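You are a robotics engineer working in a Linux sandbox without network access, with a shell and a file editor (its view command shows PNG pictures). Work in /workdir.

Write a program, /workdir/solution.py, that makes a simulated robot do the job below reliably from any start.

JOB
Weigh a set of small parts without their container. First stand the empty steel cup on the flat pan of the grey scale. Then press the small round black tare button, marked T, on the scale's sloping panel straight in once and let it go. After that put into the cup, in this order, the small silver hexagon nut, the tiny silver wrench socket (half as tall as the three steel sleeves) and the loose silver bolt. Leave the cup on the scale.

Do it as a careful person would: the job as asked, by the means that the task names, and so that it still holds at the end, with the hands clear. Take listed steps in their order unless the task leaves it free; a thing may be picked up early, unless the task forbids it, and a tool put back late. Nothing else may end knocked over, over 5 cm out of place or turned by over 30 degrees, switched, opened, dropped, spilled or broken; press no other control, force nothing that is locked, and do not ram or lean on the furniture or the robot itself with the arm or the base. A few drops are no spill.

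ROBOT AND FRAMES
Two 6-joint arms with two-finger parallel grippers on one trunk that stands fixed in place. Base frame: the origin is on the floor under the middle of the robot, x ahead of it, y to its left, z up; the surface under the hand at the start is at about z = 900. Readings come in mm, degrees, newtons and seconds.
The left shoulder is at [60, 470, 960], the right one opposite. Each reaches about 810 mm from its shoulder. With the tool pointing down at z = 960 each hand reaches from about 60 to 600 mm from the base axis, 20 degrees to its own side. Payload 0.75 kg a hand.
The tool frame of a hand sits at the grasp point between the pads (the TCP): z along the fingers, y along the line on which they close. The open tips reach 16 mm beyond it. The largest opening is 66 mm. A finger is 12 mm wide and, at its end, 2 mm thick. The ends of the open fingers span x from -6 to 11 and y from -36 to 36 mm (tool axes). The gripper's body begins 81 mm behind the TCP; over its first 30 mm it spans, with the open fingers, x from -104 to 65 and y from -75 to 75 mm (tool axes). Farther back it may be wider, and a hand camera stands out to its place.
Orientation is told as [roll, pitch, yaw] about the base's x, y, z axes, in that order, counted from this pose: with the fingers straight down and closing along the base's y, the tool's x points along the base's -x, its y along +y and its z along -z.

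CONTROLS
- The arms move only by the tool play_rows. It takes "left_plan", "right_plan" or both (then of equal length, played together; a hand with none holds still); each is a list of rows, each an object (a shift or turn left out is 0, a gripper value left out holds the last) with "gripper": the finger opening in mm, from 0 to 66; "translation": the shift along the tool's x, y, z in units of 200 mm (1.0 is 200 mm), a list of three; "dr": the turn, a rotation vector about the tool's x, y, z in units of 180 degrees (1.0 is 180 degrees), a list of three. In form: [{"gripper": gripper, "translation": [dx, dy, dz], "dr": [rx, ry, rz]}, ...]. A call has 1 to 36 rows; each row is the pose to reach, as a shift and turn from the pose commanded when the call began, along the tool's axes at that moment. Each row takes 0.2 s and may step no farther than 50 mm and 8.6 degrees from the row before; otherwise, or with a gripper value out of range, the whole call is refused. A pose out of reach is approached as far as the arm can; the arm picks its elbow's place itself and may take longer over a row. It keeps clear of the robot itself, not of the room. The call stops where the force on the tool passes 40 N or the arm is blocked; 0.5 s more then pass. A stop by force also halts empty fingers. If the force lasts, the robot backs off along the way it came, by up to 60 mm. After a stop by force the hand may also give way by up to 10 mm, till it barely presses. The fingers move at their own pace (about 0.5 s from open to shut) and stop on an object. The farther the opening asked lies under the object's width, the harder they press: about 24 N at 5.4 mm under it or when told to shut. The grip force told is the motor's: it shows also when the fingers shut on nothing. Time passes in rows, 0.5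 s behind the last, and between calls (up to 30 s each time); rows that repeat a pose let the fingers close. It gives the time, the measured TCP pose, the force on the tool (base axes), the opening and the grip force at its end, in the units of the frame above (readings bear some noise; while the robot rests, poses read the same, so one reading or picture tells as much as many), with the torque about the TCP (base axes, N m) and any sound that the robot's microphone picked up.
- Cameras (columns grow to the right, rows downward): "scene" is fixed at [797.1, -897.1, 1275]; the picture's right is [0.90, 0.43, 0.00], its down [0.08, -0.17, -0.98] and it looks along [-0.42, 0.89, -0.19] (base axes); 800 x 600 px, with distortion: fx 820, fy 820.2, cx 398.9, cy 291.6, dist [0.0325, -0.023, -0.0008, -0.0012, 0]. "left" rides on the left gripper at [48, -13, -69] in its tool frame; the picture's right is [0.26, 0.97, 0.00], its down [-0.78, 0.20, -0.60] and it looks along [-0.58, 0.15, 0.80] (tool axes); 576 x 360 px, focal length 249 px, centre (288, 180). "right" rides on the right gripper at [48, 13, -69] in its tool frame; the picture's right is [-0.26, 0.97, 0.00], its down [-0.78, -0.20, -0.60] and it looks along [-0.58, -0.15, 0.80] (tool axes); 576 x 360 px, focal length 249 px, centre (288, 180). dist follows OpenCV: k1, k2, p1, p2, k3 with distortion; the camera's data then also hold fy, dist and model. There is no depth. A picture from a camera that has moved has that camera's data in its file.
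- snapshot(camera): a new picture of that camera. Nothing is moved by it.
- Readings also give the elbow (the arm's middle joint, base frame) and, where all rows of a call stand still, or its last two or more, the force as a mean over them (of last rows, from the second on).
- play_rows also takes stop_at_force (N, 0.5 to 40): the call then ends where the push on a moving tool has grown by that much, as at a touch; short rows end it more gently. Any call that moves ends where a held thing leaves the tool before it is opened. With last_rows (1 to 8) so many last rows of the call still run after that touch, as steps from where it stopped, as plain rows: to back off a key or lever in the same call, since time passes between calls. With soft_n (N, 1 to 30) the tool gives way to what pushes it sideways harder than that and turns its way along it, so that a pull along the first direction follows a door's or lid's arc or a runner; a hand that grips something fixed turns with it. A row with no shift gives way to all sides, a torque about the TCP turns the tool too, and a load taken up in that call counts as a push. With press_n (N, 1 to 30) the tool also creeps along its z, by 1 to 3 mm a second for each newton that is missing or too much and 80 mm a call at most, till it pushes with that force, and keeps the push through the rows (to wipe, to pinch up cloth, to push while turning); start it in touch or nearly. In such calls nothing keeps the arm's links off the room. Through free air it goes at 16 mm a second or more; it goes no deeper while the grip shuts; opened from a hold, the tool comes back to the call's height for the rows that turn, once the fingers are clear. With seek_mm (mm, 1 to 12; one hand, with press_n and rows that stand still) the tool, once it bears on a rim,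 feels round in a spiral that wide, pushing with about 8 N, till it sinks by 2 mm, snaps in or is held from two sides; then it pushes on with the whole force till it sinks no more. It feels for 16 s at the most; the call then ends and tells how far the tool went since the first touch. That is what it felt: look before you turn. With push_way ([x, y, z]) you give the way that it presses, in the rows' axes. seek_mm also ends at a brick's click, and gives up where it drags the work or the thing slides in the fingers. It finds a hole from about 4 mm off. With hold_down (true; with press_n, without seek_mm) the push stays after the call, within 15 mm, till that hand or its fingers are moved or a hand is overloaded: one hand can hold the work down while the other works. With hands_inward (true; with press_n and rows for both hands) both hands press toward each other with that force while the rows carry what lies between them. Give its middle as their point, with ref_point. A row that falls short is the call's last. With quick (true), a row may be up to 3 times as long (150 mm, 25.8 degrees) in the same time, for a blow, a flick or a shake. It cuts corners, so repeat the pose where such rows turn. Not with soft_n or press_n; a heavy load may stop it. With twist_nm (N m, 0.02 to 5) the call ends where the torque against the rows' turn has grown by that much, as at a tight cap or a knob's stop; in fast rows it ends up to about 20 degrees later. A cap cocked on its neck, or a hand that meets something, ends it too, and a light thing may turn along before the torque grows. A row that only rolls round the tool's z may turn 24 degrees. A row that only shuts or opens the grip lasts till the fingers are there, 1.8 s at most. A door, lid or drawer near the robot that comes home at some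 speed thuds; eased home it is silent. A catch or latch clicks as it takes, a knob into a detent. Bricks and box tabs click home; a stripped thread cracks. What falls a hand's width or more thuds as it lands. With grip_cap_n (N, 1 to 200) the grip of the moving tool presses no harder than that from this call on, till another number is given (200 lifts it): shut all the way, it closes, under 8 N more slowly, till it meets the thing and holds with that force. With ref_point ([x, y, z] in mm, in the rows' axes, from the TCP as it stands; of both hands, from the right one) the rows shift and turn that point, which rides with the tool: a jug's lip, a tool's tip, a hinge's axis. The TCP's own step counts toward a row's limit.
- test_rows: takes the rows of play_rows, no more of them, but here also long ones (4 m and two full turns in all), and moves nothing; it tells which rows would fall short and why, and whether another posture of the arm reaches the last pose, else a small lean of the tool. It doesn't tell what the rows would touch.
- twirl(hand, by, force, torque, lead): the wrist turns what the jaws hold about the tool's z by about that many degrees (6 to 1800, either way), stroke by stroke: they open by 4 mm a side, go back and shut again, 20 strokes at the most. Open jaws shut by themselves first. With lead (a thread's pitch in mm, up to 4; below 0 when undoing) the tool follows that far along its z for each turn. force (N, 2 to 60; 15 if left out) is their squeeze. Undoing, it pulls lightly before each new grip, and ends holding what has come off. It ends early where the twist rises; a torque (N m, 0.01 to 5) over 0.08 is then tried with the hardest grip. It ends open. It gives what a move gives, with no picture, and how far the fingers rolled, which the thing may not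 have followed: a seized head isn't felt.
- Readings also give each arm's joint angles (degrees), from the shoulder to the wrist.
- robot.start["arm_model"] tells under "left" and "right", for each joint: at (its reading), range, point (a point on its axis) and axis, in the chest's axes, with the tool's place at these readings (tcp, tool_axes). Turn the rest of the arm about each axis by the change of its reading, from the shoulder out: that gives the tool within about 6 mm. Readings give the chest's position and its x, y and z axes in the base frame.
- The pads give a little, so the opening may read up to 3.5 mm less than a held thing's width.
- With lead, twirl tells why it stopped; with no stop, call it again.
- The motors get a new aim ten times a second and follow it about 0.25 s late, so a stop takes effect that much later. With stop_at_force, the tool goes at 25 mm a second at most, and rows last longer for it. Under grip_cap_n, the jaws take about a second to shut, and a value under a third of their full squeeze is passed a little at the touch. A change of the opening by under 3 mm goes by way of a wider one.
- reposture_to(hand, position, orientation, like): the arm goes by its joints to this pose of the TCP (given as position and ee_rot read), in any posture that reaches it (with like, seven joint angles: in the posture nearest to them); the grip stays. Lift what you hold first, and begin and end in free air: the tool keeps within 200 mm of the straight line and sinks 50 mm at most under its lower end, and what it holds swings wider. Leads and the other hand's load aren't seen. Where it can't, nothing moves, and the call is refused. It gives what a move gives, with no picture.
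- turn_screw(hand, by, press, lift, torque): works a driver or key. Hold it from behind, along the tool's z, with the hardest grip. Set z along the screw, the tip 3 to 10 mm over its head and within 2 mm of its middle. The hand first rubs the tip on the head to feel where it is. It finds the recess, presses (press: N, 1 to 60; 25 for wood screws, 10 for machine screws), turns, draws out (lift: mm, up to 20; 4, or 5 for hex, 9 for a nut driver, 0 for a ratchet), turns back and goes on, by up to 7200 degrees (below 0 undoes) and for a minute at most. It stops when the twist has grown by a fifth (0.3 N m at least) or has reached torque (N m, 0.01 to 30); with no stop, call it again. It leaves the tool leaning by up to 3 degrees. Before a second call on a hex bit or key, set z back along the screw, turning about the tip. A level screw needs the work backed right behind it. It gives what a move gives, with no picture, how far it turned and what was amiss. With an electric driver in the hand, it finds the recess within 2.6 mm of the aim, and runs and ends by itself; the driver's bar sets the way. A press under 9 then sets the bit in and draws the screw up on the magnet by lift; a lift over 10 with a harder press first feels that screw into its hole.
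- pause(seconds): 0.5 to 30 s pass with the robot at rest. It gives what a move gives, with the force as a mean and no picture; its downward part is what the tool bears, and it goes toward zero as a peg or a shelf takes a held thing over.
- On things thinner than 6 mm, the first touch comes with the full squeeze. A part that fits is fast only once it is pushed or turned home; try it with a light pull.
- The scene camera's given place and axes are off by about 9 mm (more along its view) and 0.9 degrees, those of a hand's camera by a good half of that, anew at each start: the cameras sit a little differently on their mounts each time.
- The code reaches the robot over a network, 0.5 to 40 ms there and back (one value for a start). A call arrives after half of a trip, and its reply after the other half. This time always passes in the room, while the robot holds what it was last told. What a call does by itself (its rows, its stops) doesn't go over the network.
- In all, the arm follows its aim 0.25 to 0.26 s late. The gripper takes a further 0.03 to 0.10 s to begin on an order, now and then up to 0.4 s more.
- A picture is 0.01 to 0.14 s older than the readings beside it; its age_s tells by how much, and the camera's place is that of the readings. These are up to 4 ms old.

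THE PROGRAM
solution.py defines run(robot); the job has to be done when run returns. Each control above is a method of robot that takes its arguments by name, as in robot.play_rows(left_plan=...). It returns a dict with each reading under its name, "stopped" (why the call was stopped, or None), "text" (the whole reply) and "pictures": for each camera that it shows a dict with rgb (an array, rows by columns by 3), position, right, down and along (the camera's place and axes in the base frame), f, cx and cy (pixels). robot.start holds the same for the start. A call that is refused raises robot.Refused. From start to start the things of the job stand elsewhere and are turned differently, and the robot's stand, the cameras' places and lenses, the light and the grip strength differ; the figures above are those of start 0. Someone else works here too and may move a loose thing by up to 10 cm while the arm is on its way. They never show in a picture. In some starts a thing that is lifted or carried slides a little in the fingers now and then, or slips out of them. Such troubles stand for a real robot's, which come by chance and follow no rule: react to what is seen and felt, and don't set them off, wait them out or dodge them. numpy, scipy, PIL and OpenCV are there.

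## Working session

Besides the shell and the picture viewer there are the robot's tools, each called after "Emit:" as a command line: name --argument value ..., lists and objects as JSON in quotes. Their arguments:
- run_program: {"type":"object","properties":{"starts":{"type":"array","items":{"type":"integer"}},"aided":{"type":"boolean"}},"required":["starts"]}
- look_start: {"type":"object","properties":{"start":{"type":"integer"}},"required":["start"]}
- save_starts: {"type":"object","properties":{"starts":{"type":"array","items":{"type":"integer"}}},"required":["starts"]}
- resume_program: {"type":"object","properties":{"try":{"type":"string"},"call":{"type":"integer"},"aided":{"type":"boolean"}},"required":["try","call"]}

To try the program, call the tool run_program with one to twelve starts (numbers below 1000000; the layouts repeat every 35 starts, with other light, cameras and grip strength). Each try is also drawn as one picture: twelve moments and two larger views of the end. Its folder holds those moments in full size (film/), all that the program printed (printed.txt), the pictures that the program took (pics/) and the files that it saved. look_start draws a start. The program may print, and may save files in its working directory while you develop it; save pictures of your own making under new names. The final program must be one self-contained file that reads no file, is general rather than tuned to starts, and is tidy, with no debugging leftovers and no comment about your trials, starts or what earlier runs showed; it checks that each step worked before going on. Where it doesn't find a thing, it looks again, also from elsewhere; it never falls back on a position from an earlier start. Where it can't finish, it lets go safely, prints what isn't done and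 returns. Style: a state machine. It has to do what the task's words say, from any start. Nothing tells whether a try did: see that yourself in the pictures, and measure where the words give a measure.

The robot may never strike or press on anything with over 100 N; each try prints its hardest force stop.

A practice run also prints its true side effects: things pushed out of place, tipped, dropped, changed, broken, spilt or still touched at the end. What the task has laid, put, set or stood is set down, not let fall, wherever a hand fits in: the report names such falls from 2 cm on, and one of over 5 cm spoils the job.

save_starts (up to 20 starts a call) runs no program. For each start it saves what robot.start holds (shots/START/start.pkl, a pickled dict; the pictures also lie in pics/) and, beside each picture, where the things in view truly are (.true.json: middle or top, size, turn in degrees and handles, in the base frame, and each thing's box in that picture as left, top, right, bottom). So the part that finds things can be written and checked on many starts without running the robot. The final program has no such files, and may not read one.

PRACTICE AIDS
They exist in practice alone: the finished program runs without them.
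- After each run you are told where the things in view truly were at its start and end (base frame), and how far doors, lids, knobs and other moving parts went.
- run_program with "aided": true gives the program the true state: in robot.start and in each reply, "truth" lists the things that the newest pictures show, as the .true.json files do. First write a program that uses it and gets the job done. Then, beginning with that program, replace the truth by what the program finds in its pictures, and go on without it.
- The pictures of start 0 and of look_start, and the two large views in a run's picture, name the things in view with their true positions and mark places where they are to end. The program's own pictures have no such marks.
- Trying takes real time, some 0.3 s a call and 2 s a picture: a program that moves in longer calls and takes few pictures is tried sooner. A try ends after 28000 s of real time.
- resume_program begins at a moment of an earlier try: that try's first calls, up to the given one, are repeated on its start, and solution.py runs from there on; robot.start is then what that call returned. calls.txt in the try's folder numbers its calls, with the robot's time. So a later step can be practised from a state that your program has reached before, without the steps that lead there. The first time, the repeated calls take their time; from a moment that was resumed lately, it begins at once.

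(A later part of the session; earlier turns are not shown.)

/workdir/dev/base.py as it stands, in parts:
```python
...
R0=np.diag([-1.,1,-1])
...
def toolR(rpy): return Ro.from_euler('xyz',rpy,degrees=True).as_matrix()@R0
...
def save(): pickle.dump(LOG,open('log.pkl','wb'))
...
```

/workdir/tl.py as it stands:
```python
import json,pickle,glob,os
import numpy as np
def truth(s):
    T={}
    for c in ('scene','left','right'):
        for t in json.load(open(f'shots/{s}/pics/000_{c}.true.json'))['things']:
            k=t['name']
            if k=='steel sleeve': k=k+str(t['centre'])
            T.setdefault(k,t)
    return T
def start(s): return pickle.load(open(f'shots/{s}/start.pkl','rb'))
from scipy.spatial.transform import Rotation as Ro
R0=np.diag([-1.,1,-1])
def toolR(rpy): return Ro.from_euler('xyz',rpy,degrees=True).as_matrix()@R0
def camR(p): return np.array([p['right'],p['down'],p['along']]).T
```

```bash
cd /workdir; ls runs/003_start0 runs/003_start0/pics; cut -c1-420 runs/003_start0/printed.txt | grep -v '^left_\|^right_\|^chest' | head -80
```

```text
runs/003_start0:
calls.txt
film
film.png
log.pkl
pics
printed.txt
solution.py

runs/003_start0/pics:
000_left.json
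000_left.png
000_right.json
000_right.png
000_scene.json
000_scene.png
001_left.json
001_left.png
003_left.json
003_left.png
005_left.json
005_left.png
007_left.json
007_left.png
009_left.json
009_left.png
011_left.json
011_left.png
058_left.json
058_left.png
060_left.json
060_left.png
080_left.json
080_left.png
081_scene.json
081_scene.png
[{'name': 'steel cup', 'centre': [349.0, 34.0, 925.0], 'size': [72.0, 70.0, 50.0], 'yaw': 154.0, 'tilt': 0, 'foot_top_z': [900.0, 950.0]}, {'name': 'parts scale pan', 'top': [510.0, 300.0, 1005.0], 'size': [296.0, 220.0], 'yaw': -90.0}, {'name': 'parts scale tare button', 'centre': [346.0, 240.0, 964.0], 'handles': [[346.0, 240.0, 966.0]], 'moves': 'slides', 'axis': [0.51, 0.0, -0.86], 'now': -0.0, 'shut_open': [0.0,
dict_keys(['stopped', 'text', 'taken', 'truth', 'pictures']) taken
grip t 0.8 [ 255.1  139.2 1162.3] [0.4, 0.3, 0.0] F [-4.   7.  -8.6] gap 50.0 0.0 q [ 59.4   9.7   0.   57.4   0.1 113.4  59.4] None []
grip t 1.8 [ 255.1  139.3 1162.5] [0.4, 0.3, 0.0] F [-3.5  7.  -8.5] gap 30.0 0.0 q [ 59.4   9.7   0.   57.4   0.1 113.4  59.4] None []
grip t 2.7 [ 255.1  139.3 1162.6] [0.4, 0.3, 0.0] F [-4.   6.4 -8.7] gap 16.0 0.1 q [ 59.4   9.8   0.   57.4   0.1 113.4  59.4] None []
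grip t 3.7 [ 255.2  139.3 1162.6] [0.4, 0.3, 0.0] F [ 0.9 -1.   2.6] gap 0.0 18.7 q [ 59.4   9.8   0.   57.4   0.1 113.4  59.4] None []
grip t 4.8 [ 255.2  139.3 1162.5] [0.4, 0.3, 0.0] F [ 0.4 -1.6  0.7] gap 65.7 0.0 q [ 59.4   9.8   0.   57.4   0.1 113.4  59.4] None []
dict_keys(['stopped', 'text', 'time', 'left_position', 'left_ee_rot', 'left_ft_force', 'left_mean force', 'left_ft_torque', 'left_finger_gap', 'left_finger_force', 'left_joint angles', 'left_elbow', 'right_position', 'right_ee_rot', 'right_ft_force', 'right_mean force', 'right_ft_torque', 'right_finger_gap', 'right_finger_force', 'right_joint angles', 'right_elbow', "left joints allow a turn about the tool's z of", '
left joints allow a turn about the tool's z of: [230.0, -110.0]
go t 6.8 [ 395.3  113.3 1052.4] [0.4, 0.6, -0.1] F [-17.1  18.2  -9.6] gap 65.7 0.0 q [ 46.7  29.1   0.   49.6   0.2 102.   46.6] None []
go t 7.5 [ 401.   109.2 1050.2] [-0.3, -0.1, -0.1] F [-17.7  18.4 -10.3] gap 65.7 0.1 q [ 46.6  30.    0.   48.5   0.2 101.3  46.4] None []
go t 8.2 [ 401.5  109.  1049.9] [-0.3, -0.2, 0.2] F [-16.2  18.6 -10.7] gap 65.7 0.0 q [ 46.6  30.1   0.   48.4   0.1 101.2  46.8] None []
step 0 2 t 8.9 [ 403.2  107.1 1049.8] [-0.5, -0.4, 0.2] F [-20.3  20.3 -12.7] gap 65.7 0.0 q [ 46.6  30.6   0.   47.5   0.1 101.3  46.8] None []
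step 0 2 t 9.7 [ 405.   106.7 1049.2] [-0.5, -0.4, 0.4] F [-20.3  21.2 -12.7] gap 65.7 0.0 q [ 46.5  31.    0.   47.    0.1 101.5  46.8] None []
step 0 2 t 10.5 [ 407.4  106.5 1048.8] [-0.5, -0.4, 0.4] F [-20.4  20.5 -13.5] gap 65.7 0.1 q [ 46.3  31.5   0.   46.2   0.1 101.7  46.6] None []
step 0 2 t 11.2 [ 408.7  106.3 1048.6] [-0.4, -0.3, 0.3] F [-20.9  20.6 -12.9] gap 65.7 0.1 q [ 46.2  32.    0.   45.5   0.1 102.1  46.5] None []
step 0 2 t 12.0 [ 410.9  106.7 1049.7] [-0.4, -0.4, 0.3] F [-21.3  20.3 -13.1] gap 65.7 0.0 q [ 46.   32.4   0.   44.4   0.1 102.6  46.3] None []
step 0 -2 t 12.7 [ 411.3  106.5 1049.4] [-0.4, -0.4, 0.3] F [-2.6  2.4 -0.1] gap 65.7 0.0 q [ 46.   32.6   0.   44.3   0.1 102.6  46.3] None []
step 0 -2 t 13.4 [ 410.2  106.6 1046.2] [-0.1, 0.0, 0.3] F [ 12.  -10.9   9.5] gap 65.7 0.0 q [ 46.   32.6   0.   44.9   0.1 102.5  46.3] None []
step 0 -2 t 14.1 [ 408.9  106.6 1043.9] [0.2, 0.2, 0.3] F [ 13.5 -13.7   9.9] gap 65.7 0.1 q [ 46.1  32.6   0.   45.4   0.1 102.4  46.4] None []
step 0 -2 t 14.9 [ 408.5  106.2 1042. ] [0.3, 0.3, 0.3] F [ 15.4 -14.9  10.6] gap 65.7 0.0 q [ 46.2  32.5   0.   45.7   0.1 102.2  46.5] None []
step 0 -2 t 15.6 [ 406.7  106.4 1035.7] [0.8, 0.8, 0.3] F [ 20.5 -21.3  10.2] gap 65.7 0.1 q [ 46.3  32.5   0.   47.1   0.1 101.6  46.6] None []
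step 0 -2 t 16.3 [ 404.8  105.5 1032.8] [1.0, 1.0, 0.4] F [ 21.5 -23.3   9.7] gap 65.7 0.1 q [ 46.6  32.5   0.   47.7   0.1 101.3  46.9] None []
step 0 -2 t 17.1 [ 402.6  105.5 1032. ] [1.1, 1.0, 0.4] F [ 23.  -22.7   9.4] gap 65.7 0.1 q [ 46.8  32.    0.   48.5   0.1 101.   47.1] None []
step 1 2 t 17.8 [ 401.2  106.6 1032.4] [1.1, 1.1, 0.4] F [ 22.7 -23.5   9.9] gap 65.7 0.0 q [ 46.8  31.6   0.   49.2   0.1 100.8  47.1] None []
step 1 2 t 18.5 [ 401.1  107.8 1033. ] [1.1, 1.1, 0.4] F [ 21.1 -24.2   9.8] gap 65.7 0.0 q [ 46.7  31.3   0.   49.7   0.  100.6  47.1] None []
step 1 2 t 19.2 [ 400.6  109.8 1032.9] [1.1, 1.0, 0.4] F [ 22.2 -23.7   9.7] gap 65.7 0.1 q [ 46.6  30.7   0.   50.7   0.  100.2  46.9] None []
step 1 2 t 20.0 [ 400.3  111.9 1033.2] [1.1, 1.0, 0.4] F [ 18.7 -20.8   6.7] gap 65.7 0.0 q [46.5 30.2  0.  51.5  0.  99.8 46.8] None []
step 1 2 t 20.7 [ 400.   113.6 1033.7] [1.1, 1.0, 0.4] F [ 20.6 -22.6   9.6] gap 65.7 0.1 q [46.3 29.8  0.  52.   0.  99.6 46.7] None []
step 1 -2 t 21.4 [ 400.   113.6 1033.9] [1.0, 1.0, 0.4] F [ 1.3 -0.9 -5.6] gap 65.7 0.0 q [46.3 29.8  0.  52.   0.  99.6 46.7] None []
step 1 -2 t 22.1 [ 400.9  112.6 1036.3] [0.7, 0.7, 0.4] F [ -7.3   9.4 -10.5] gap 65.7 0.1 q [46.4 29.8  0.  51.5  0.  99.7 46.7] None []
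step 1 -2 t 22.9 [ 399.8  110.3 1041.7] [0.3, 0.3, 0.4] F [-10.8  12.1 -11.5] gap 65.7 0.0 q [ 46.6  29.8   0.   50.5   0.  100.2  47. ] None []
step 1 -2 t 23.6 [ 399.6  108.7 1044.1] [0.0, 0.0, 0.4] F [-14.3  16.2 -11.9] gap 65.7 0.0 q [ 46.8  29.8   0.   50.    0.  100.3  47.1] None []
step 1 -2 t 24.3 [ 399.8  107.9 1046.1] [-0.2, -0.2, 0.4] F [-16.5  18.3 -11.3] gap 65.7 0.0 q [ 46.8  29.8   0.   49.6   0.  100.4  47.2] None []
step 1 -2 t 25.1 [ 399.3  106.  1048.8] [-0.4, -0.4, 0.4] F [-19.   21.  -12.6] gap 65.7 0.2 q [ 47.   30.    0.   48.8   0.  100.8  47.4] None []
step 1 -2 t 25.8 [ 399.1  104.3 1048.8] [-0.4, -0.4, 0.4] F [-19.   21.5 -12.3] gap 65.7 0.1 q [ 47.2  30.3   0.   48.3   0.  100.9  47.5] None []
step 2 2 t 26.5 [ 398.9  104.1 1051.6] [-0.4, -0.4, 0.4] F [-19.   21.5 -12.8] gap 65.7 0.2 q [ 47.2  30.4   0.   47.6   0.  101.5  47.5] None []
step 2 2 t 27.2 [ 398.9  104.1 1053.7] [-0.4, -0.4, 0.4] F [-19.1  20.8 -12.7] gap 65.7 0.0 q [ 47.2  30.5   0.   46.9   0.  102.   47.5] None []
step 2 2 t 27.9 [ 398.8  104.  1056.2] [-0.4, -0.4, 0.4] F [-19.3  21.6 -13.5] gap 65.7 0.0 q [ 47.2  30.7   0.   46.    0.  102.7  47.5] None []
step 2 2 t 28.7 [ 398.6  103.9 1058. ] [-0.4, -0.4, 0.4] F [-18.9  22.  -13. ] gap 65.7 0.0 q [ 47.2  30.9   0.   45.4   0.  103.1  47.5] None []
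step 2 2 t 29.4 [ 398.8  103.7 1059.5] [-0.4, -0.4, 0.4] F [-20.   21.4 -14.9] gap 65.7 0.0 q [ 47.2  31.1   0.   44.7   0.  103.6  47.5] None []
step 2 -2 t 30.1 [ 398.9  103.6 1059.3] [-0.4, -0.4, 0.4] F [-3.   4.2  2. ] gap 65.7 0.0 q [ 47.2  31.2   0.   44.7   0.  103.6  47.5] None []
step 2 -2 t 30.9 [ 399.3  103.2 1056.6] [-0.4, -0.4, 0.4] F [ 8.2 -7.2 10.3] gap 65.7 0.1 q [ 47.2  31.2   0.   45.2   0.  103.1  47.5] None []
step 2 -2 t 31.6 [ 399.5  103.  1053.6] [-0.3, -0.3, 0.4] F [ 7.  -9.3  8.8] gap 65.7 0.0 q [ 47.2  31.2   0.   45.8   0.  102.6  47.5] None []
step 2 -2 t 32.3 [ 399.9  102.7 1050.3] [-0.2, -0.2, 0.4] F [ 8.3 -9.3  8.9] gap 65.7 0.0 q [ 47.2  31.2   0.   46.4   0.  102.1  47.5] None []
step 2 -2 t 33.0 [ 400.1  102.7 1047.4] [-0.1, -0.1, 0.4] F [10.2 -9.7  9.5] gap 65.7 0.1 q [ 47.2  31.2   0.   47.    0.  101.6  47.5] None []
step 2 -2 t 33.8 [ 400.1  102.8 1044.4] [0.0, 0.0, 0.4] F [ 10.6 -11.1   8.8] gap 65.7 0.0 q [ 47.2  31.2   0.   47.6   0.  101.2  47.5] None []
step 2 -2 t 34.5 [ 399.9  102.7 1041.1] [0.1, 0.1, 0.4] F [ 11.  -13.3   9.7] gap 65.7 0.1 q [ 47.2  31.2   0.   48.3   0.  100.7  47.6] None []
go t 35.6 [ 419.9   53.9 1018.1] [-0.5, -0.6, -0.2] F [-12.7  15.9  -6.4] gap 19.8 0.1 q [ 49.2  50.3   0.   17.8  -0.1 111.2  48.9] None []
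go t 36.8 [429.2  32.5 948.2] [-0.1, -0.2, -0.2] F [ 3.7 -3.4  7. ] gap 19.8 0.2 q [ 49.9  54.1   0.   24.4  -0.1 101.4  49.6] None []
down t 37.6 [429.6  31.9 944.1] [0.0, -0.2, -0.1] F [ 5.1 -5.   6.9] gap 19.8 0.0 q [ 49.9  54.2   0.   25.   -0.1 100.8  49.7] None []
down t 38.3 [430.1  31.3 941.6] [-0.1, -0.3, -0.2] F [ 4.6 -6.1  6.3] gap 19.8 0.1 q [ 49.9  54.1   0.   25.5  -0.1 100.1  49.7] None []
down t 39.0 [429.8  31.3 935.3] [0.2, 0.0, -0.2] F [ 7.9 -8.4  6.5] gap 19.8 0.1 q [49.9 54.1  0.  26.9 -0.1 99.2 49.7] None []
down t 39.7 [429.7  31.8 929.7] [0.4, 0.2, -0.1] F [ 10.2 -12.2   5.5] gap 19.8 0.1 q [49.9 54.   0.  28.1 -0.1 98.3 49.7] None []
down t 40.5 [429.4  32.2 923.5] [0.7, 0.4, -0.1] F [ 12.9 -16.6   5.7] gap 19.8 0.0 q [49.9 54.   0.  29.3 -0.1 97.5 49.7] None []
down t 41.2 [429.8  31.6 920.1] [0.6, 0.4, -0.1] F [ 12.4 -15.9   5.5] gap 19.8 0.0 q [49.9 53.9  0.  30.1 -0.1 96.7 49.7] None []
down t 41.9 [429.9  31.5 917.8] [0.6, 0.3, -0.1] F [ 11.9 -13.6   4.8] gap 19.8 0.1 q [49.9 53.9  0.  30.6 -0.1 96.2 49.7] None []
down t 42.6 [429.9  31.6 914.7] [0.6, 0.3, -0.1] F [ 22.1 -26.   12.6] gap 19.8 0.4 q [49.9 53.6  0.  31.8 -0.1 95.3 49.7] None []
down t 43.4 [429.9  31.6 914.7] [0.4, 0.1, -0.1] F [ 20.9 -25.   13.2] gap 19.9 0.5 q [49.9 53.   0.  32.8 -0.1 94.5 49.7] None []
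down t 44.1 [429.9  31.6 914.7] [0.2, 0.0, -0.1] F [ 19.3 -24.1  14.3] gap 19.9 0.9 q [49.9 52.7  0.  33.5 -0.1 94.  49.7] None []
down t 44.8 [429.9  31.6 914.7] [0.0, -0.2, -0.1] F [ 18.8 -22.1  16.7] gap 20.1 0.9 q [49.9 52.3  0.  34.2 -0.1 93.4 49.7] None []
down t 45.6 [429.8  31.8 914.8] [-0.4, -0.5, -0.1] F [ 19.2 -21.1  18.4] gap 20.1 0.7 q [49.9 51.4  0.  36.  -0.1 92.  49.7] None []
down t 46.3 [429.8  31.8 914.8] [-0.4, -0.5, -0.1] F [ 3.9 -7.1 14.3] gap 20.1 0.9 q [49.9 51.3  0.  36.  -0.1 92.  49.7] None []
down t 47.0 [429.9  31.5 914.8] [-0.5, -0.6, -0.1] F [ 15.3 -19.1  21.3] gap 20.5 1.0 q [49.9 51.3  0.  36.1 -0.1 91.9 49.7] None []
down t 47.7 [429.9  31.4 914.8] [-0.6, -0.7, -0.1] F [ 14.1 -16.7  22.9] gap 20.7 2.2 q [49.9 51.1  0.  36.5 -0.1 91.6 49.7] None []
down t 48.5 [429.9  31.3 914.8] [-0.7, -0.8, -0.1] F [ 12.8 -15.3  24.7] gap 21.1 3.0 q [49.9 50.9  0.  37.  -0.1 91.1 49.7] None []
go t 49.5 [430.7  30.9 930.5] [0.8, 0.7, 0.1] F [-19.3  21.1  -5.1] gap 19.8 0.1 q [ 49.8  56.8   0.   22.4   0.  101.8  49.9] None []
touch t 50.5 [430.2  31.2 929.8] [1.0, 0.8, 0.2] F [-15.7  18.5  -6.4] gap 19.8 0.0 q [ 49.8  56.9   0.   22.4   0.  102.   50. ] stopped in row 2 (left hand): the force on the tool changed by as much as was asked; the commanded pose now lies on the row's line, as far along as the tool got []
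time: 50.5
left joints allow a turn about the tool's z of: [220.0, -120.0]
stopped in row 2 (left hand): the force on the tool changed by as much as was asked; the commanded pose now lies on the row's line, as far along as the tool got
still t 51.2 [430.4  30.8 936.4] [0.8, 0.8, 0.2] F [-7.6  8.3 -0.3] gap 19.8 0.1 q [ 49.8  58.8   0.   17.4   0.1 105.   50. ] None []
up t 51.9 [429.1  31.8 943.6] [0.9, 0.9, 0.1] F [-6.5  8.3  1.4] gap 19.8 0.1 q [ 49.8  59.9   0.   13.8   0.1 107.6  50. ] None []
```

```bash
cd /workdir; cat > dev/kin.py <<'E'
class Kin:
    def __init__(s,start,h):
        m=start['arm_model'][h]; s.idx=[i for i,a in enumerate(m['axis']) if np.linalg.norm(a)>.5]
        A=np.array(start['chest axes']).T; c=np.array(start['chest position'])
        s.at=np.radians(np.array(m['at'])[s.idx]); s.rng=np.radians(np.array(m['range'])[s.idx])
        s.pt=np.array(m['point'])[s.idx]@A.T+c; s.ax=np.array(m['axis'])[s.idx]@A.T; s.ax/=np.linalg.norm(s.ax,axis=1)[:,None]
        s.tcp=A@m['tcp']+c; s.R=Ro.from_matrix(A@np.array(m['tool_axes']).T).as_matrix()
    def fk(s,q,jac=False):
        R=np.eye(3); t=np.zeros(3); P=[];W=[]
        for a,p,d in zip(s.ax,s.pt,q-s.at):
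            P.append(R@p+t); W.append(R@a)
            r=Ro.from_rotvec(a*d).as_matrix(); t=t+R@(p-r@p); R=R@r
        p=R@s.tcp+t
        if jac:
            W=np.array(W); return p,R@s.R,np.vstack([np.cross(W,p-np.array(P)).T,W.T])
        return p,R@s.R
    def ik(s,p,R,q):
        for i in range(50):
            a,B,J=s.fk(q,True); e=np.r_[p-a,200*Ro.from_matrix(R@B.T).as_rotvec()]; J=J.copy(); J[3:]*=200
            if np.linalg.norm(e)<.01: break
            d=np.linalg.solve(J.T@J+25*np.eye(6),J.T@e); q=q+d*min(1,.3/np.abs(d).max())
        return q
E
head -c 900 runs/003_start0/calls.txt; cat dev/base.py dev/kin.py > /tmp/b.py; cat >> /tmp/b.py <<'E'
np.set_printoptions(precision=2)
L=pickle.load(open('runs/003_start0/log.pkl','rb'))
K=Kin(L[0][2],'left')
M=[r for t,h,r in L if 'left_position' in r]
# rebuild commands
moves=[np.zeros(3)]*5+[('go',[400,110,1050])]*3
for ax in range(3):
    for d in [2]*5+[-2]*7:
        v=np.zeros(3); v[ax]=d; moves.append(v)
cp=np.array(M[0]['left_position']); cR=toolR(M[0]['left_ee_rot'])
for i,m in enumerate(moves):
    p=np.array(M[i]['left_position']); R=toolR(M[i]['left_ee_rot'])
    if isinstance(m,tuple): dp=np.array(m[1])-p; dR=R.T@R0
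    else: dp=m; dR=np.eye(3)
    cp=cp+cR@R.T@dp; cR=cR@dR
    r=M[i+1]; p=np.array(r['left_position']); R=toolR(r['left_ee_rot']); q0=np.radians(np.array(r['left_joint angles'])[K.idx])
    q=K.ik(p,R,q0); qc=K.ik(cp,cR,q)
    a,B,J=K.fk(q0,True); J[:3]/=1000
    tau=-J.T@np.r_[r['left_ft_force'],r['left_ft_torque']]
    print(i,a-p,np.degrees(qc-q),tau)
E
python3 /tmp/b.py
```

```text
1 0.1 s snapshot
2 0.8 s play_rows
3 0.8 s snapshot
4 1.8 s play_rows
5 1.8 s snapshot
6 2.7 s play_rows
7 2.7 s snapshot
8 3.7 s play_rows
9 3.7 s snapshot
10 4.8 s play_rows
11 4.8 s snapshot
12 6.8 s play_rows
13 7.5 s play_rows
14 8.2 s play_rows
15 8.9 s play_rows
16 9.7 s play_rows
17 10.5 s play_rows
18 11.2 s play_rows
19 12.0 s play_rows
20 12.7 s play_rows
21 13.4 s play_rows
22 14.1 s play_rows
23 14.9 s play_rows
24 15.6 s play_rows
25 16.3 s play_rows
26 17.1 s play_rows
27 17.8 s play_rows
28 18.5 s play_rows
29 19.2 s play_rows
30 20.0 s play_rows
31 20.7 s play_rows
32 21.4 s play_rows
33 22.1 s play_rows
34 22.9 s play_rows
35 23.6 s play_rows
36 24.3 s play_rows
37 25.1 s play_rows
38 25.8 s play_rows
39 26.5 s play_rows
40 27.2 s play_rows
41 27.9 s play_rows
42 28.7 s play_rows
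43 29.4 s play_rows
44 30.1 s play_rows
45 30.9 s play_rows
46 31.6 s play_rows
47 32.3 s p0 [0.17 0.14 0.51] [0. 0. 0. 0. 0. 0.] [ 0.06 -1.32 -2.69  0.08 -1.25 -0.02]
1 [0.17 0.04 0.31] [ 0.01  0.    0.04  0.   -0.04  0.01] [ 0.27 -1.31 -2.61  0.19 -1.18 -0.06]
2 [ 0.35 -0.27 -0.46] [ 0.01 -0.01  0.08 -0.   -0.07  0.01] [-0.05 -1.45 -2.65  0.   -1.12 -0.02]
3 [ 0.25 -0.27 -0.46] [ 0.02 -0.02  0.09  0.   -0.07  0.02] [ 0.17  0.67  0.76  0.12  0.19 -0.07]
4 [ 0.25 -0.27 -0.36] [ 0.02 -0.01  0.06  0.   -0.05  0.02] [-0.15 -0.04  0.33 -0.03  0.32 -0.03]
5 [ 0.18 -0.26 -0.05] [-0.05  0.79 -0.83 -0.16 -0.67  0.02] [ 0.04 -2.86 -6.78  0.09 -5.43 -0.04]
6 [-0.38 -0.35  0.03] [ 0.02  0.73 -0.69 -0.3  -0.45  0.17] [-0.15 -3.23 -7.03 -0.05 -5.52  0.02]
7 [-0.12 -0.46 -0.02] [ 0.09  0.58 -0.46 -0.36 -0.18  0.03] [ 0.4  -3.12 -6.62  0.08 -4.95  0.09]
8 [-0.02 -0.46  0.37] [-0.09  0.53 -0.41 -0.35  0.1  -0.15] [-0.45 -3.33 -7.28 -0.24 -5.32  0.04]
9 [-0.41 -0.28  0.05] [-0.14  0.53 -0.52 -0.35  0.22 -0.4 ] [-0.11 -3.3  -7.34 -0.14 -5.44  0.03]
10 [-0.17 -0.31  0.18] [-0.12  0.43 -0.44 -0.35  0.23 -0.38] [-0.31 -3.74 -7.43 -0.21 -5.32 -0.  ]
11 [-0.12 -0.25 -0.42] [-0.19  0.4  -0.43 -0.36  0.11 -0.36] [-0.44 -3.43 -7.27 -0.26 -5.39  0.01]
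12 [-0.06 -0.46  0.59] [-0.17  0.46 -0.31 -0.28  0.   -0.32] [-0.6  -3.49 -7.23 -0.3  -5.42 -0.03]
13 [-0.08 -0.65 -0.36] [ 0.01 -0.12  0.62 -0.28 -0.36 -0.14] [-0.15  0.21 -0.54 -0.1  -0.75  0.05]
14 [ 0.29  0.   -0.23] [ 0.13 -0.63  0.87 -0.37 -0.59 -0.05] [0.52 2.91 4.46 0.14 2.73 0.02]
15 [ 0.37 -0.01 -0.48] [ 0.16 -1.02  1.09 -0.31 -0.77  0.  ] [ 0.04  2.96  5.1  -0.09  3.4   0.08]
16 [ 0.02 -0.09  0.76] [ 0.26 -1.49  1.52 -0.31 -0.87  0.11] [0.35 3.1  5.59 0.06 3.79 0.06]
17 [ 0.23  0.1  -0.1 ] [ 0.31 -1.86  0.93 -0.33 -0.61  0.15] [ 0.02  2.41  6.78 -0.06  5.37  0.04]
18 [-0.11 -0.46 -0.27] [ 0.25 -2.22  0.98 -0.35 -0.59 -0.  ] [-0.23  2.12  7.07 -0.17  5.82  0.05]
19 [-0.34 -0.44  0.82] [ 0.21 -2.21  0.8  -0.29 -0.49 -0.03] [0.58 1.89 7.12 0.15 5.93 0.05]
20 [-0.07 -0.33  0.34] [ 0.05 -2.2   0.86 -0.36 -0.63 -0.2 ] [ 0.21  2.13  7.4  -0.01  6.03  0.03]
21 [ 0.22  0.04 -0.21] [-0.02 -2.37  1.26 -0.36 -0.86 -0.27] [-0.61  2.12  7.33 -0.32  5.93 -0.01]
22 [-0.06  0.12 -0.03] [-0.1  -2.19  0.93 -0.28 -0.64 -0.33] [-0.03  1.96  7.37 -0.08  5.95 -0.05]
23 [-0.1  -0.36 -0.12] [-0.12 -2.11  0.85 -0.27 -0.64 -0.35] [-0.34  0.98  6.04 -0.14  5.26 -0.03]
24 [ 0.63 -0.01  0.26] [-0.17 -2.12  0.97 -0.27 -0.75 -0.4 ] [-0.33  2.08  7.21 -0.2   5.66 -0.02]
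25 [ 0.63 -0.01  0.06] [ 0.02 -1.66  0.23 -0.34 -0.4  -0.22] [ 0.11 -2.74 -1.26 -0.03  0.47  0.05]
26 [-0.2  -0.34  0.23] [ 0.17 -1.31  0.12 -0.33 -0.21 -0.07] [ 0.52 -3.82 -4.45  0.19 -1.87  0.07]
27 [ 0.28  0.12 -0.03] [ 0.05 -0.84  0.38 -0.31 -0.38 -0.2 ] [ 0.19 -3.93 -5.36 -0.   -2.78  0.04]
28 [-0.14 -0.15  0.14] [ 0.06 -0.41  0.12 -0.3  -0.13 -0.19] [ 0.31 -3.64 -6.23  0.08 -3.86  0.02]
29 [0.12 0.16 0.21] [ 0.17 -0.01 -0.16 -0.29  0.04 -0.08] [ 0.22 -3.02 -6.43  0.04 -4.46  0.03]
30 [-0.03  0.21 -0.11] [ 0.13  0.25 -0.08 -0.28 -0.02 -0.12] [ 0.11 -3.3  -7.27  0.02 -5.21  0.1 ]
31 [-0.18 -0.25 -0.14] [ 0.14  0.36 -0.26 -0.28  0.05 -0.11] [ 0.26 -3.12 -7.2   0.06 -5.28  0.07]
32 [-0.15  0.12 -0.21] [ 0.1   0.31 -0.02 -0.28 -0.14 -0.15] [ 0.28 -3.3  -7.26  0.09 -5.29  0.05]
33 [-0.09  0.06  0.41] [ 0.11  0.3   0.02 -0.28 -0.16 -0.15] [-0.   -3.24 -7.1  -0.06 -5.23  0.06]
34 [-0.01  0.18  0.77] [ 0.09  0.26  0.18 -0.28 -0.29 -0.17] [ 0.25 -3.5  -7.34  0.04 -5.39  0.01]
35 [0.4  0.06 0.29] [ 0.07  0.29  0.09 -0.28 -0.23 -0.19] [ 0.5  -3.19 -7.1   0.13 -5.37  0.04]
36 [0.3  0.14 0.61] [ 0.07  0.24  0.09 -0.28 -0.17 -0.19] [-0.1  -4.08 -7.63 -0.1  -5.45  0.03]
37 [ 0.32  0.11 -0.06] [ 0.07  0.05  0.76 -0.28 -0.65 -0.19] [ 0.31  1.05 -0.52  0.12 -1.47  0.02]
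38 [0.35 0.05 0.1 ] [ 0.07 -0.07  0.82 -0.28 -0.6  -0.19] [0.55 3.64 3.97 0.17 1.73 0.01]
39 [ 0.4  -0.02  0.04] [ 0.07 -0.23  0.91 -0.29 -0.66 -0.18] [-0.6   2.86  3.66 -0.3   1.87  0.01]
40 [0.24 0.03 0.27] [ 0.08 -0.45  1.01 -0.29 -0.69 -0.17] [-0.14  2.86  3.84 -0.11  2.03  0.03]
41 [ 0.25 -0.2   0.1 ] [ 0.1  -0.57  1.05 -0.3  -0.75 -0.15] [ 0.46  3.06  4.28  0.15  2.35 -0.01]
42 [ 0.2  -0.25  0.02] [ 0.11 -0.63  0.95 -0.3  -0.73 -0.14] [ 0.13  2.68  4.33 -0.    2.64 -0.01]
43 [ 0.39 -0.14 -0.28] [ 0.09 -0.68  0.78 -0.31 -0.65 -0.16] [-0.49  3.01  4.9  -0.19  2.98  0.01]
```

```bash
cd /workdir; python3 - <<'E'
s=open('/tmp/b.py').read()
s=s.replace("tau=-J.T@np.r_[r['left_ft_force'],r['left_ft_torque']]","F=np.array(r['left_ft_force']); tau=-J.T@np.r_[F,np.cross(-.2*B[:,2],F)+r['left_ft_torque']]")
s=s.replace("print(i,a-p,np.degrees(qc-q),tau)","print(i,np.degrees(qc-q),tau,r['left_ft_torque'])")
exec(s)
E
```

```text
0 [0. 0. 0. 0. 0. 0.] [ 0.07  0.27 -1.09  0.06  0.35 -0.02] [-0.27, -0.22, 0.02]
1 [ 0.01  0.    0.04  0.   -0.04  0.01] [ 0.27  0.23 -1.07  0.09  0.37 -0.06] [-0.28, -0.25, 0.06]
2 [ 0.01 -0.01  0.08 -0.   -0.07  0.01] [-0.05  0.04 -1.16  0.03  0.37 -0.02] [-0.3, -0.21, 0.02]
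3 [ 0.02 -0.02  0.09  0.   -0.07  0.02] [ 0.17  0.41  0.5   0.07 -0.06 -0.07] [0.08, -0.01, 0.07]
4 [ 0.02 -0.01  0.06  0.   -0.05  0.02] [-0.15 -0.36  0.02  0.06  0.01 -0.03] [0.02, -0.05, 0.03]
5 [-0.05  0.79 -0.83 -0.16 -0.67  0.02] [ 0.05  2.11 -1.81  0.08 -0.45 -0.04] [0.39, 0.26, 0.04]
6 [ 0.02  0.73 -0.69 -0.3  -0.45  0.17] [-0.13  1.89 -1.91 -0.01 -0.41  0.02] [0.3, 0.29, -0.02]
7 [ 0.09  0.58 -0.46 -0.36 -0.18  0.03] [ 0.41  1.82 -1.68 -0.12 -0.01  0.09] [-0.06, 0.09, -0.09]
8 [-0.09  0.53 -0.41 -0.35  0.1  -0.15] [-0.44  2.44 -1.51 -0.09  0.44  0.04] [-0.37, -0.24, -0.04]
9 [-0.14  0.53 -0.52 -0.35  0.22 -0.4 ] [-0.1   2.59 -1.45 -0.12  0.45  0.03] [-0.4, -0.22, -0.03]
10 [-0.12  0.43 -0.44 -0.35  0.23 -0.38] [-0.3   2.08 -1.62 -0.1   0.49  0.  ] [-0.42, -0.26, 0.0]
11 [-0.19  0.4  -0.43 -0.36  0.11 -0.36] [-0.43  2.45 -1.38 -0.1   0.49  0.01] [-0.42, -0.26, -0.01]
12 [-0.17  0.46 -0.31 -0.28  0.   -0.32] [-0.59  2.42 -1.32 -0.07  0.49 -0.03] [-0.4, -0.28, 0.03]
13 [ 0.01 -0.12  0.62 -0.28 -0.36 -0.14] [-0.15  0.92  0.16 -0.06 -0.05  0.05] [0.0, 0.07, -0.05]
14 [ 0.13 -0.63  0.87 -0.37 -0.59 -0.05] [ 0.52 -0.33  1.23 -0.06 -0.51  0.02] [0.32, 0.39, -0.02]
15 [ 0.16 -1.02  1.09 -0.31 -0.77  0.  ] [ 0.04 -0.88  1.27 -0.13 -0.44  0.08] [0.23, 0.38, -0.08]
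16 [ 0.26 -1.49  1.52 -0.31 -0.87  0.11] [ 0.35 -1.17  1.32 -0.1  -0.48  0.06] [0.28, 0.39, -0.06]
17 [ 0.31 -1.86  0.93 -0.33 -0.61  0.15] [ 0.02 -3.46  0.91 -0.08 -0.5   0.04] [0.3, 0.39, -0.04]
18 [ 0.25 -2.22  0.98 -0.35 -0.59 -0.  ] [-0.24 -4.17  0.78 -0.1  -0.47  0.05] [0.27, 0.38, -0.05]
19 [ 0.21 -2.21  0.8  -0.29 -0.49 -0.03] [ 0.58 -4.52  0.71 -0.09 -0.47  0.05] [0.28, 0.38, -0.05]
20 [ 0.05 -2.2   0.86 -0.36 -0.63 -0.2 ] [ 0.21 -4.35  0.92 -0.1  -0.45  0.03] [0.25, 0.37, -0.03]
21 [-0.02 -2.37  1.26 -0.36 -0.86 -0.27] [-0.61 -4.24  0.97 -0.08 -0.43 -0.01] [0.25, 0.35, 0.01]
22 [-0.1  -2.19  0.93 -0.28 -0.64 -0.33] [-0.02 -4.48  0.93 -0.05 -0.49 -0.05] [0.31, 0.37, 0.05]
23 [-0.12 -2.11  0.85 -0.27 -0.64 -0.35] [-0.34 -4.58  0.48  0.   -0.3  -0.03] [0.21, 0.2, 0.03]
24 [-0.17 -2.12  0.97 -0.27 -0.75 -0.4 ] [-0.33 -3.99  1.14 -0.06 -0.4  -0.02] [0.24, 0.32, 0.02]
25 [ 0.02 -1.66  0.23 -0.34 -0.4  -0.22] [ 0.11 -3.07 -1.59 -0.09  0.14  0.05] [-0.16, -0.03, -0.05]
26 [ 0.17 -1.31  0.12 -0.33 -0.21 -0.07] [ 0.52 -1.49 -2.11 -0.05  0.46  0.07] [-0.36, -0.29, -0.07]
27 [ 0.05 -0.84  0.38 -0.31 -0.38 -0.2 ] [ 0.19 -0.7  -2.14 -0.09  0.45  0.04] [-0.38, -0.24, -0.04]
28 [ 0.06 -0.41  0.12 -0.3  -0.13 -0.19] [ 0.31  0.68 -1.91 -0.05  0.45  0.02] [-0.36, -0.27, -0.02]
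29 [ 0.17 -0.01 -0.16 -0.29  0.04 -0.08] [ 0.21  1.92 -1.5  -0.06  0.48  0.03] [-0.38, -0.28, -0.03]
30 [ 0.13  0.25 -0.08 -0.28 -0.02 -0.12] [ 0.11  2.39 -1.59 -0.07  0.47  0.1 ] [-0.37, -0.28, -0.1]
31 [ 0.14  0.36 -0.26 -0.28  0.05 -0.11] [ 0.26  2.63 -1.44 -0.06  0.48  0.07] [-0.38, -0.28, -0.07]
32 [ 0.1   0.31 -0.02 -0.28 -0.14 -0.15] [ 0.28  2.46 -1.5  -0.04  0.47  0.05] [-0.36, -0.29, -0.05]
33 [ 0.11  0.3   0.02 -0.28 -0.16 -0.15] [-0.01  2.44 -1.42 -0.08  0.45  0.06] [-0.37, -0.25, -0.06]
34 [ 0.09  0.26  0.18 -0.28 -0.29 -0.17] [ 0.24  2.32 -1.51 -0.06  0.43  0.01] [-0.35, -0.24, -0.01]
35 [ 0.07  0.29  0.09 -0.28 -0.23 -0.19] [ 0.49  2.63 -1.27 -0.08  0.46  0.04] [-0.38, -0.25, -0.04]
36 [ 0.07  0.24  0.09 -0.28 -0.17 -0.19] [-0.1   1.81 -1.74 -0.07  0.44  0.03] [-0.36, -0.24, -0.03]
37 [ 0.07  0.05  0.76 -0.28 -0.65 -0.19] [ 0.3   2.07  0.5  -0.01 -0.45  0.02] [0.33, 0.31, -0.02]
38 [ 0.07 -0.07  0.82 -0.28 -0.6  -0.19] [ 0.55  1.45  1.78 -0.06 -0.46  0.01] [0.3, 0.35, -0.01]
39 [ 0.07 -0.23  0.91 -0.29 -0.66 -0.18] [-0.6   0.53  1.33 -0.07 -0.46  0.01] [0.29, 0.36, -0.01]
40 [ 0.08 -0.45  1.01 -0.29 -0.69 -0.17] [-0.14  0.36  1.34 -0.07 -0.47  0.03] [0.3, 0.36, -0.03]
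41 [ 0.1  -0.57  1.05 -0.3  -0.75 -0.15] [ 0.46  0.25  1.46 -0.03 -0.47 -0.01] [0.32, 0.34, 0.01]
42 [ 0.11 -0.63  0.95 -0.3  -0.73 -0.14] [ 0.13 -0.39  1.26 -0.05 -0.43 -0.01] [0.28, 0.33, 0.01]
43 [ 0.09 -0.68  0.78 -0.31 -0.65 -0.16] [-0.49 -0.43  1.46 -0.01 -0.46  0.01] [0.33, 0.31, -0.01]
```

```bash
cd /workdir; cat > mont.py <<'E'
import sys
from PIL import Image, ImageDraw
def mont(ims,out,cols=3,scale=1,labels=None):
    ims=[Image.open(i).convert('RGB') if isinstance(i,str) else (i if isinstance(i,Image.Image) else Image.fromarray(i)) for i in ims]
    w,h=int(ims[0].width*scale),int(ims[0].height*scale)
    M=Image.new('RGB',(w*min(cols,len(ims)),h*((len(ims)+cols-1)//cols)))
    for k,i in enumerate(ims):
        M.paste(i.resize((w,h),Image.LANCZOS),(w*(k%cols),h*(k//cols)))
        if labels: ImageDraw.Draw(M).text((w*(k%cols)+2,h*(k//cols)+1),str(labels[k]),fill=(255,255,0))
    M.save(out)
if __name__=='__main__':
    mont(sys.argv[3:],'/tmp/a.png',int(sys.argv[1]),float(sys.argv[2]),[a.split('/')[-1] for a in sys.argv[3:]])
E
P=runs/003_start0/pics; python3 mont.py 3 1 $P/001_left.png $P/005_left.png $P/007_left.png $P/009_left.png $P/058_left.png $P/080_left.png
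```

```text
(no output)
```

View /tmp/a.png

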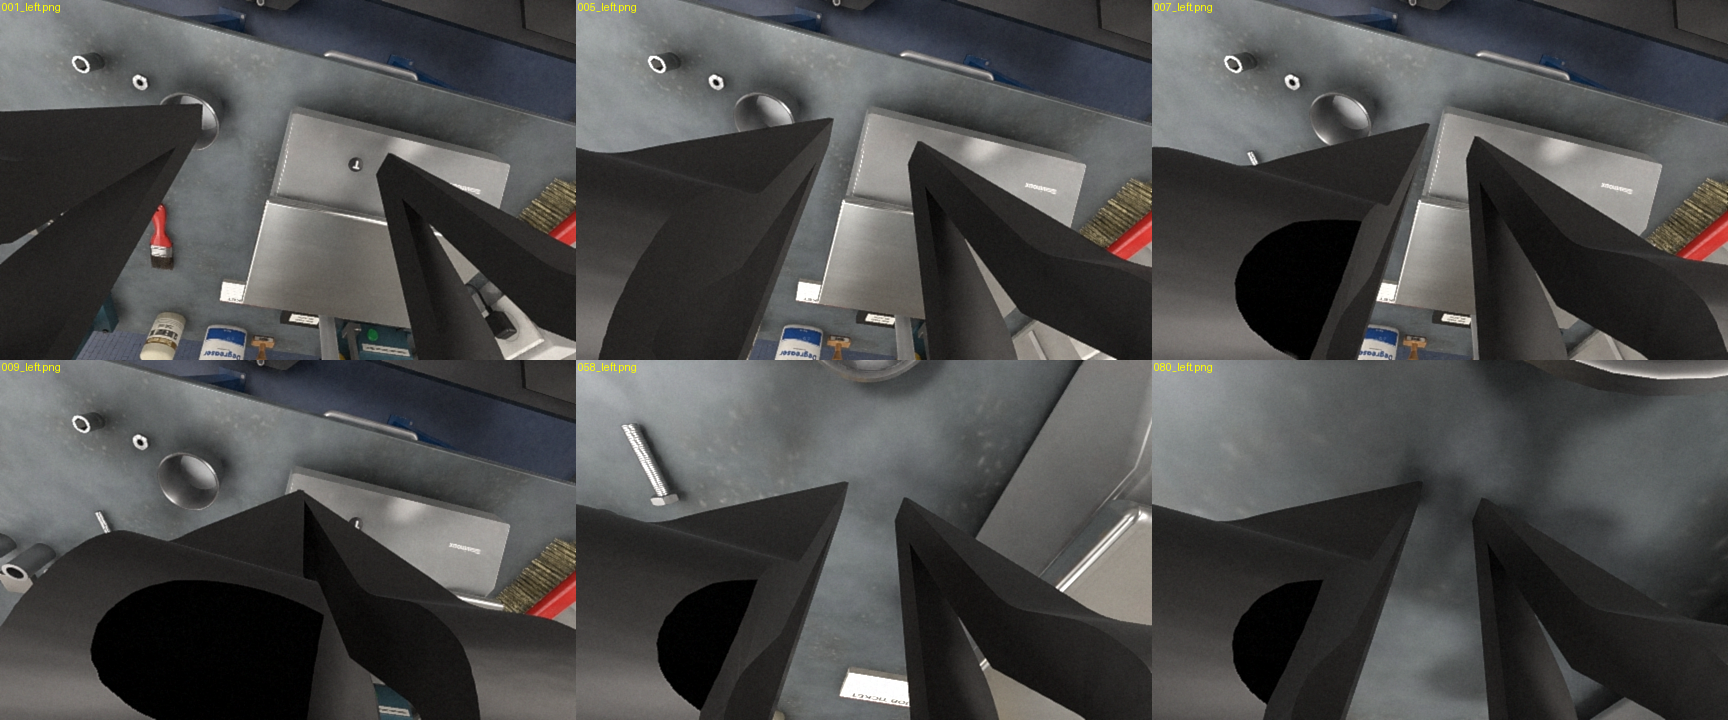

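```bash
cd /workdir; cat >> tl.py <<'E'
from scipy.optimize import least_squares
def ring(r,z,n=24,ph=0): 
    a=ph+np.arange(n)*2*np.pi/n; return np.c_[r*np.cos(a),r*np.sin(a),np.full(n,z)]
def shape(t,mode='mesh'):
    n=t['name']; c=np.array(t['centre'],float)
    if n=='parts scale tare button':
        return Ro.from_euler('y',-30.7,degrees=True).apply(np.r_[ring(8,2),ring(8,-2)])+c
    if t.get('tilt',0) or 'size' not in t: return None
    R=Ro.from_euler('z',t['yaw'],degrees=True); s=np.array(t['size'])/2
    c[2]=np.mean(t['foot_top_z'])
    if n=='steel cup': P=np.r_[ring(35.5,25),ring(29,-25)]
    elif n=='nut': P=np.r_[ring(9.3,4,6),ring(9.3,-4,6)]
    elif n=='socket' or 'sleeve' in n: P=np.r_[ring(s[1],s[2]),ring(s[1],-s[2])]
    elif n in('steel blank','job ticket pad'): P=np.array([[a,b,d] for a in(-1,1) for b in(-1,1) for d in(-1,1)])*s
    else: return None
    return R.apply(P)+c
def proj(P,C,R,p):
    X=(P-C)@R; return X[:,:2]/X[:,2:]*p['f']+[p['cx'],p['cy']]
def truepose(p,things,prior=30):
    C0=np.array(p['position']); Rc=camR(p); H,W=p['rgb'].shape[:2]
    obs=[(shape(t),np.array(t['box'],float),t['name']) for t in things if 'box' in t and shape(t) is not None]
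    obs=[o for o in obs if o[1][0]>0 and o[1][1]>0 and o[1][2]<W and o[1][3]<H]
    def res(x):
        R=Ro.from_rotvec(x[3:]).as_matrix()@Rc; o=[]
        for P,b,n in obs:
            u=proj(P,C0+x[:3],R,p); o+=list(np.r_[u.min(0),u.max(0)]-b)
        return np.r_[o,x[:3]/prior,x[3:]]
    r=least_squares(res,np.zeros(6),loss='soft_l1',x_scale=[1,1,1,.003,.003,.003])
    return r.x,r.fun[:-6].reshape(-1,4),[o[2] for o in obs]
E
python3 -c "
from tl import *
np.set_printoptions(precision=1,suppress=True,linewidth=200)
L=pickle.load(open('runs/003_start0/log.pkl','rb'))
print(L[1][2]['truth'][:2], L[1][2]['pictures']['left'].keys())
for s in range(24):
    d=start(s); p=d['pictures']['left']
    x,r,n=truepose(p,json.load(open(f'shots/{s}/pics/000_left.true.json'))['things'])
    tcp=np.array(d['left_position']); e=p['position']+x[:3]+Ro.from_rotvec(x[3:]).apply(tcp-p['position'])-tcp
    print(s,x[:3],np.degrees(x[3:]),'tcp',e,len(n),'rms %.2f'%r.std())
    if s<2: print(n,r)
"
```

```text
[{'name': 'steel cup', 'centre': [349.0, 34.0, 925.0], 'size': [72.0, 70.0, 50.0], 'yaw': 154.0, 'tilt': 0, 'foot_top_z': [900.0, 950.0]}, {'name': 'parts scale pan', 'top': [510.0, 300.0, 1005.0], 'size': [296.0, 220.0], 'yaw': -90.0}] dict_keys(['position', 'right', 'down', 'along', 'f', 'cx', 'cy', 'age_s', 'rgb'])
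0 [-4.8 -4.5 -5.7] [-1.1 -0.  -1.2] tcp [-4.6 -6.8 -5.9] 4 rms 0.57
['steel cup', 'parts scale tare button', 'nut', 'socket'] [[-0.6  0.6 -0.  -0.3]
 [ 0.9  1.  -0.5 -1.1]
 [ 0.6  0.1  0.1 -0.7]
 [-0.  -0.3 -0.2  0.5]]
1 [10.9 14.9 -0.1] [0.  1.7 0.8] tcp [ 8.6 15.6 -1.5] 4 rms 2.60
['steel cup', 'parts scale tare button', 'socket', 'cracked sleeve'] [[  0.2   0.7  -0.4  -0.1]
 [  0.5  -0.    0.1  -0.8]
 [ -0.5   0.5   0.3   0.9]
 [ -2.3 -10.1   1.8  -0.2]]
2 [  0.6  17.8 -21.9] [-2.  -3.  -2.1] tcp [  4.6  13.5 -19.6] 2 rms 0.24
3 [ 20.6 -76.9  60.9] [6.5 6.3 8.4] tcp [  9.9 -62.6  58.5] 3 rms 6.50
4 [  1.3 -16.8   3.7] [ 3.4 -1.6 -3.5] tcp [  4.  -15.8   5.8] 4 rms 3.91
5 [  3.1  13.6 -13.8] [-5.3 -0.8 -1.3] tcp [  4.3   6.  -13.9] 3 rms 0.69
6 [-9.3 -0.3  9.8] [-0.7 -1.4 -3.8] tcp [-6.9 -4.5 10.8] 4 rms 9.29
7 [-10.8  16.2 -15.4] [-0.7 -2.4 -4.4] tcp [ -7.1  11.5 -13.4] 2 rms 0.26
8 [ 2.9 15.7 -7.8] [-4.1  3.8 -1.5] tcp [ -1.6   9.4 -11.6] 2 rms 0.40
9 [0.7 1.4 4.7] [2.6 1.4 0.6] tcp [-1.2  5.1  4.3] 3 rms 0.54
10 [ -1.8  12.1 -11. ] [ 0.2 -2.7 -5.5] tcp [ 2.6  7.6 -8.7] 3 rms 0.60
11 [-17.4 102.7 -58.1] [-17.2  -7.6 -14.9] tcp [ -9.5  69.  -49.9] 3 rms 8.69
12 [-83.1  -6.8 -39.9] [  2.4 -16.   -2.8] tcp [-65.   -6.9 -23.5] 2 rms 2.46
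13 [  8.4  17.2 -15.2] [-4.  -1.8  1.2] tcp [ 10.5  13.3 -14.4] 2 rms 0.30
14 [-13.3   2.8   7.6] [-0.9  0.2 -1. ] tcp [-13.3   0.9   7.3] 3 rms 0.41
15 [ -9.7  25.9 -35.4] [-6.  -3.3 -3.2] tcp [ -5.3  15.9 -33.3] 3 rms 7.89
16 [ 5.5 16.  -1.5] [-2.6  3.2  0.9] tcp [ 1.3 13.5 -4.5] 3 rms 0.38
17 [ 2.4 11.5  6.4] [-0.5  1.  -1.1] tcp [1.5 9.9 5.5] 3 rms 3.35
18 [-4.6 15.1 -2.3] [-0.9  3.1 -2.1] tcp [-8.1 12.3 -5. ] 4 rms 2.85
19 [-11.1 -31.    8.9] [ 7.3 -0.7  0.6] tcp [-10.5 -21.7  11.6] 3 rms 5.39
20 [-1.2 14.7 -7.4] [-1.5  0.2 -1. ] tcp [-1.3 12.1 -7.9] 3 rms 5.05
21 [-3.5 12.7 -9.8] [-0.8 -1.8 -1.9] tcp [-1.  10.1 -8.4] 3 rms 0.44
22 [-2.1  3.6 -6.5] [ 2.  -1.5 -3. ] tcp [ 0.3  3.5 -4.8] 4 rms 5.13
23 [0.6 0.4 6.8] [-3.6  2.2  0.2] tcp [-2.2 -4.   4.3] 4 rms 6.79
```

```bash
cd /workdir; cat > dev/kin2.py <<'E'
def rot(axis,a):
    a=np.asarray(a,float); c,s=np.cos(a),np.sin(a); R=np.zeros(a.shape+(3,3)); i,j=(axis+1)%3,(axis+2)%3
    R[...,axis,axis]=1; R[...,i,i]=R[...,j,j]=c; R[...,j,i]=s; R[...,i,j]=-s; return R
FL=np.array([[0.,0,1],[0,1,0],[-1,0,0]]); L1,L2,L3=305.9,300.,199.7
def fk(q,S):
    U=rot(2,q[0])@rot(1,q[1]); F=U@rot(1,q[2]); H=F@rot(0,q[3])@rot(1,q[4])@rot(0,q[5])
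    return S+L1*U[:,0]+L2*F[:,0]+L3*H[:,0],H@FL
def ik(p,R,S):
    w=p-L3*R[:,2]-S; d=np.linalg.norm(w); a=np.arctan2(w[1],w[0])
    c=np.arccos(np.clip((d*d-L1*L1-L2*L2)/(2*L1*L2),-1,1)); b=-np.arcsin(w[2]/d)-np.arctan2(L2*np.sin(c),L1+L2*np.cos(c))
    W=(rot(2,a)@rot(1,b+c)).T@R@FL.T
    return np.array([a,b,c,np.arctan2(W[1,0],-W[2,0]),np.arccos(W[0,0]),np.arctan2(W[0,1],W[0,2])])
E
cat > dev/e2.py <<'E'
def run(robot):
    S=np.array([60.,470,960]); r=robot.start
    ap=np.array(r['left_position']); aR=toolR(r['left_ee_rot']); D=[(None,None,{k:v for k,v in r.items() if k!='pictures'})]
    def to(q):
        nonlocal ap,aR
        q0=ik(ap,aR,S); n=int(max(1,np.ceil(np.degrees(np.abs(q-q0).max())/4))); rows=[]
        for i in range(n):
            p,R=fk(q0+(q-q0)*(i+1)/n,S); rows.append(dict(translation=list(aR.T@(p-ap)/200),dr=list(Ro.from_matrix(aR.T@R).as_rotvec()/np.pi)))
        r=robot.play_rows(left_plan=rows); ap,aR=p,R
        D.append((q,rows[-1],r))
        qm=ik(np.array(r['left_position']),toolR(r['left_ee_rot']),S)
        print(np.round(np.degrees(q),2).tolist(),np.round(np.degrees(q-qm),2).tolist(),r['stopped'])
    try:
        for p,rpy in [([400,110,1060],[0,0,0]),([300,200,1090],[0,0,-40]),([450,30,1020],[0,-25,-48])]:
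            q=ik(np.array(p,float),toolR(rpy),S); to(q); to(q); to(q)
            for d in [.5]*8+[-.5]*8+[0,0]+[-3,0,3,0,3,-3]:
                q=q+np.radians(d)*np.array([1,1,-1,1,1,1]); to(q)
    finally: pickle.dump(D,open('log.pkl','wb'))
E
cat dev/base.py dev/kin2.py dev/e2.py > solution.py; sed -i 's/^        print(np.round(np.degrees(q),2).*$//' solution.py
```

```text
(no output)
```

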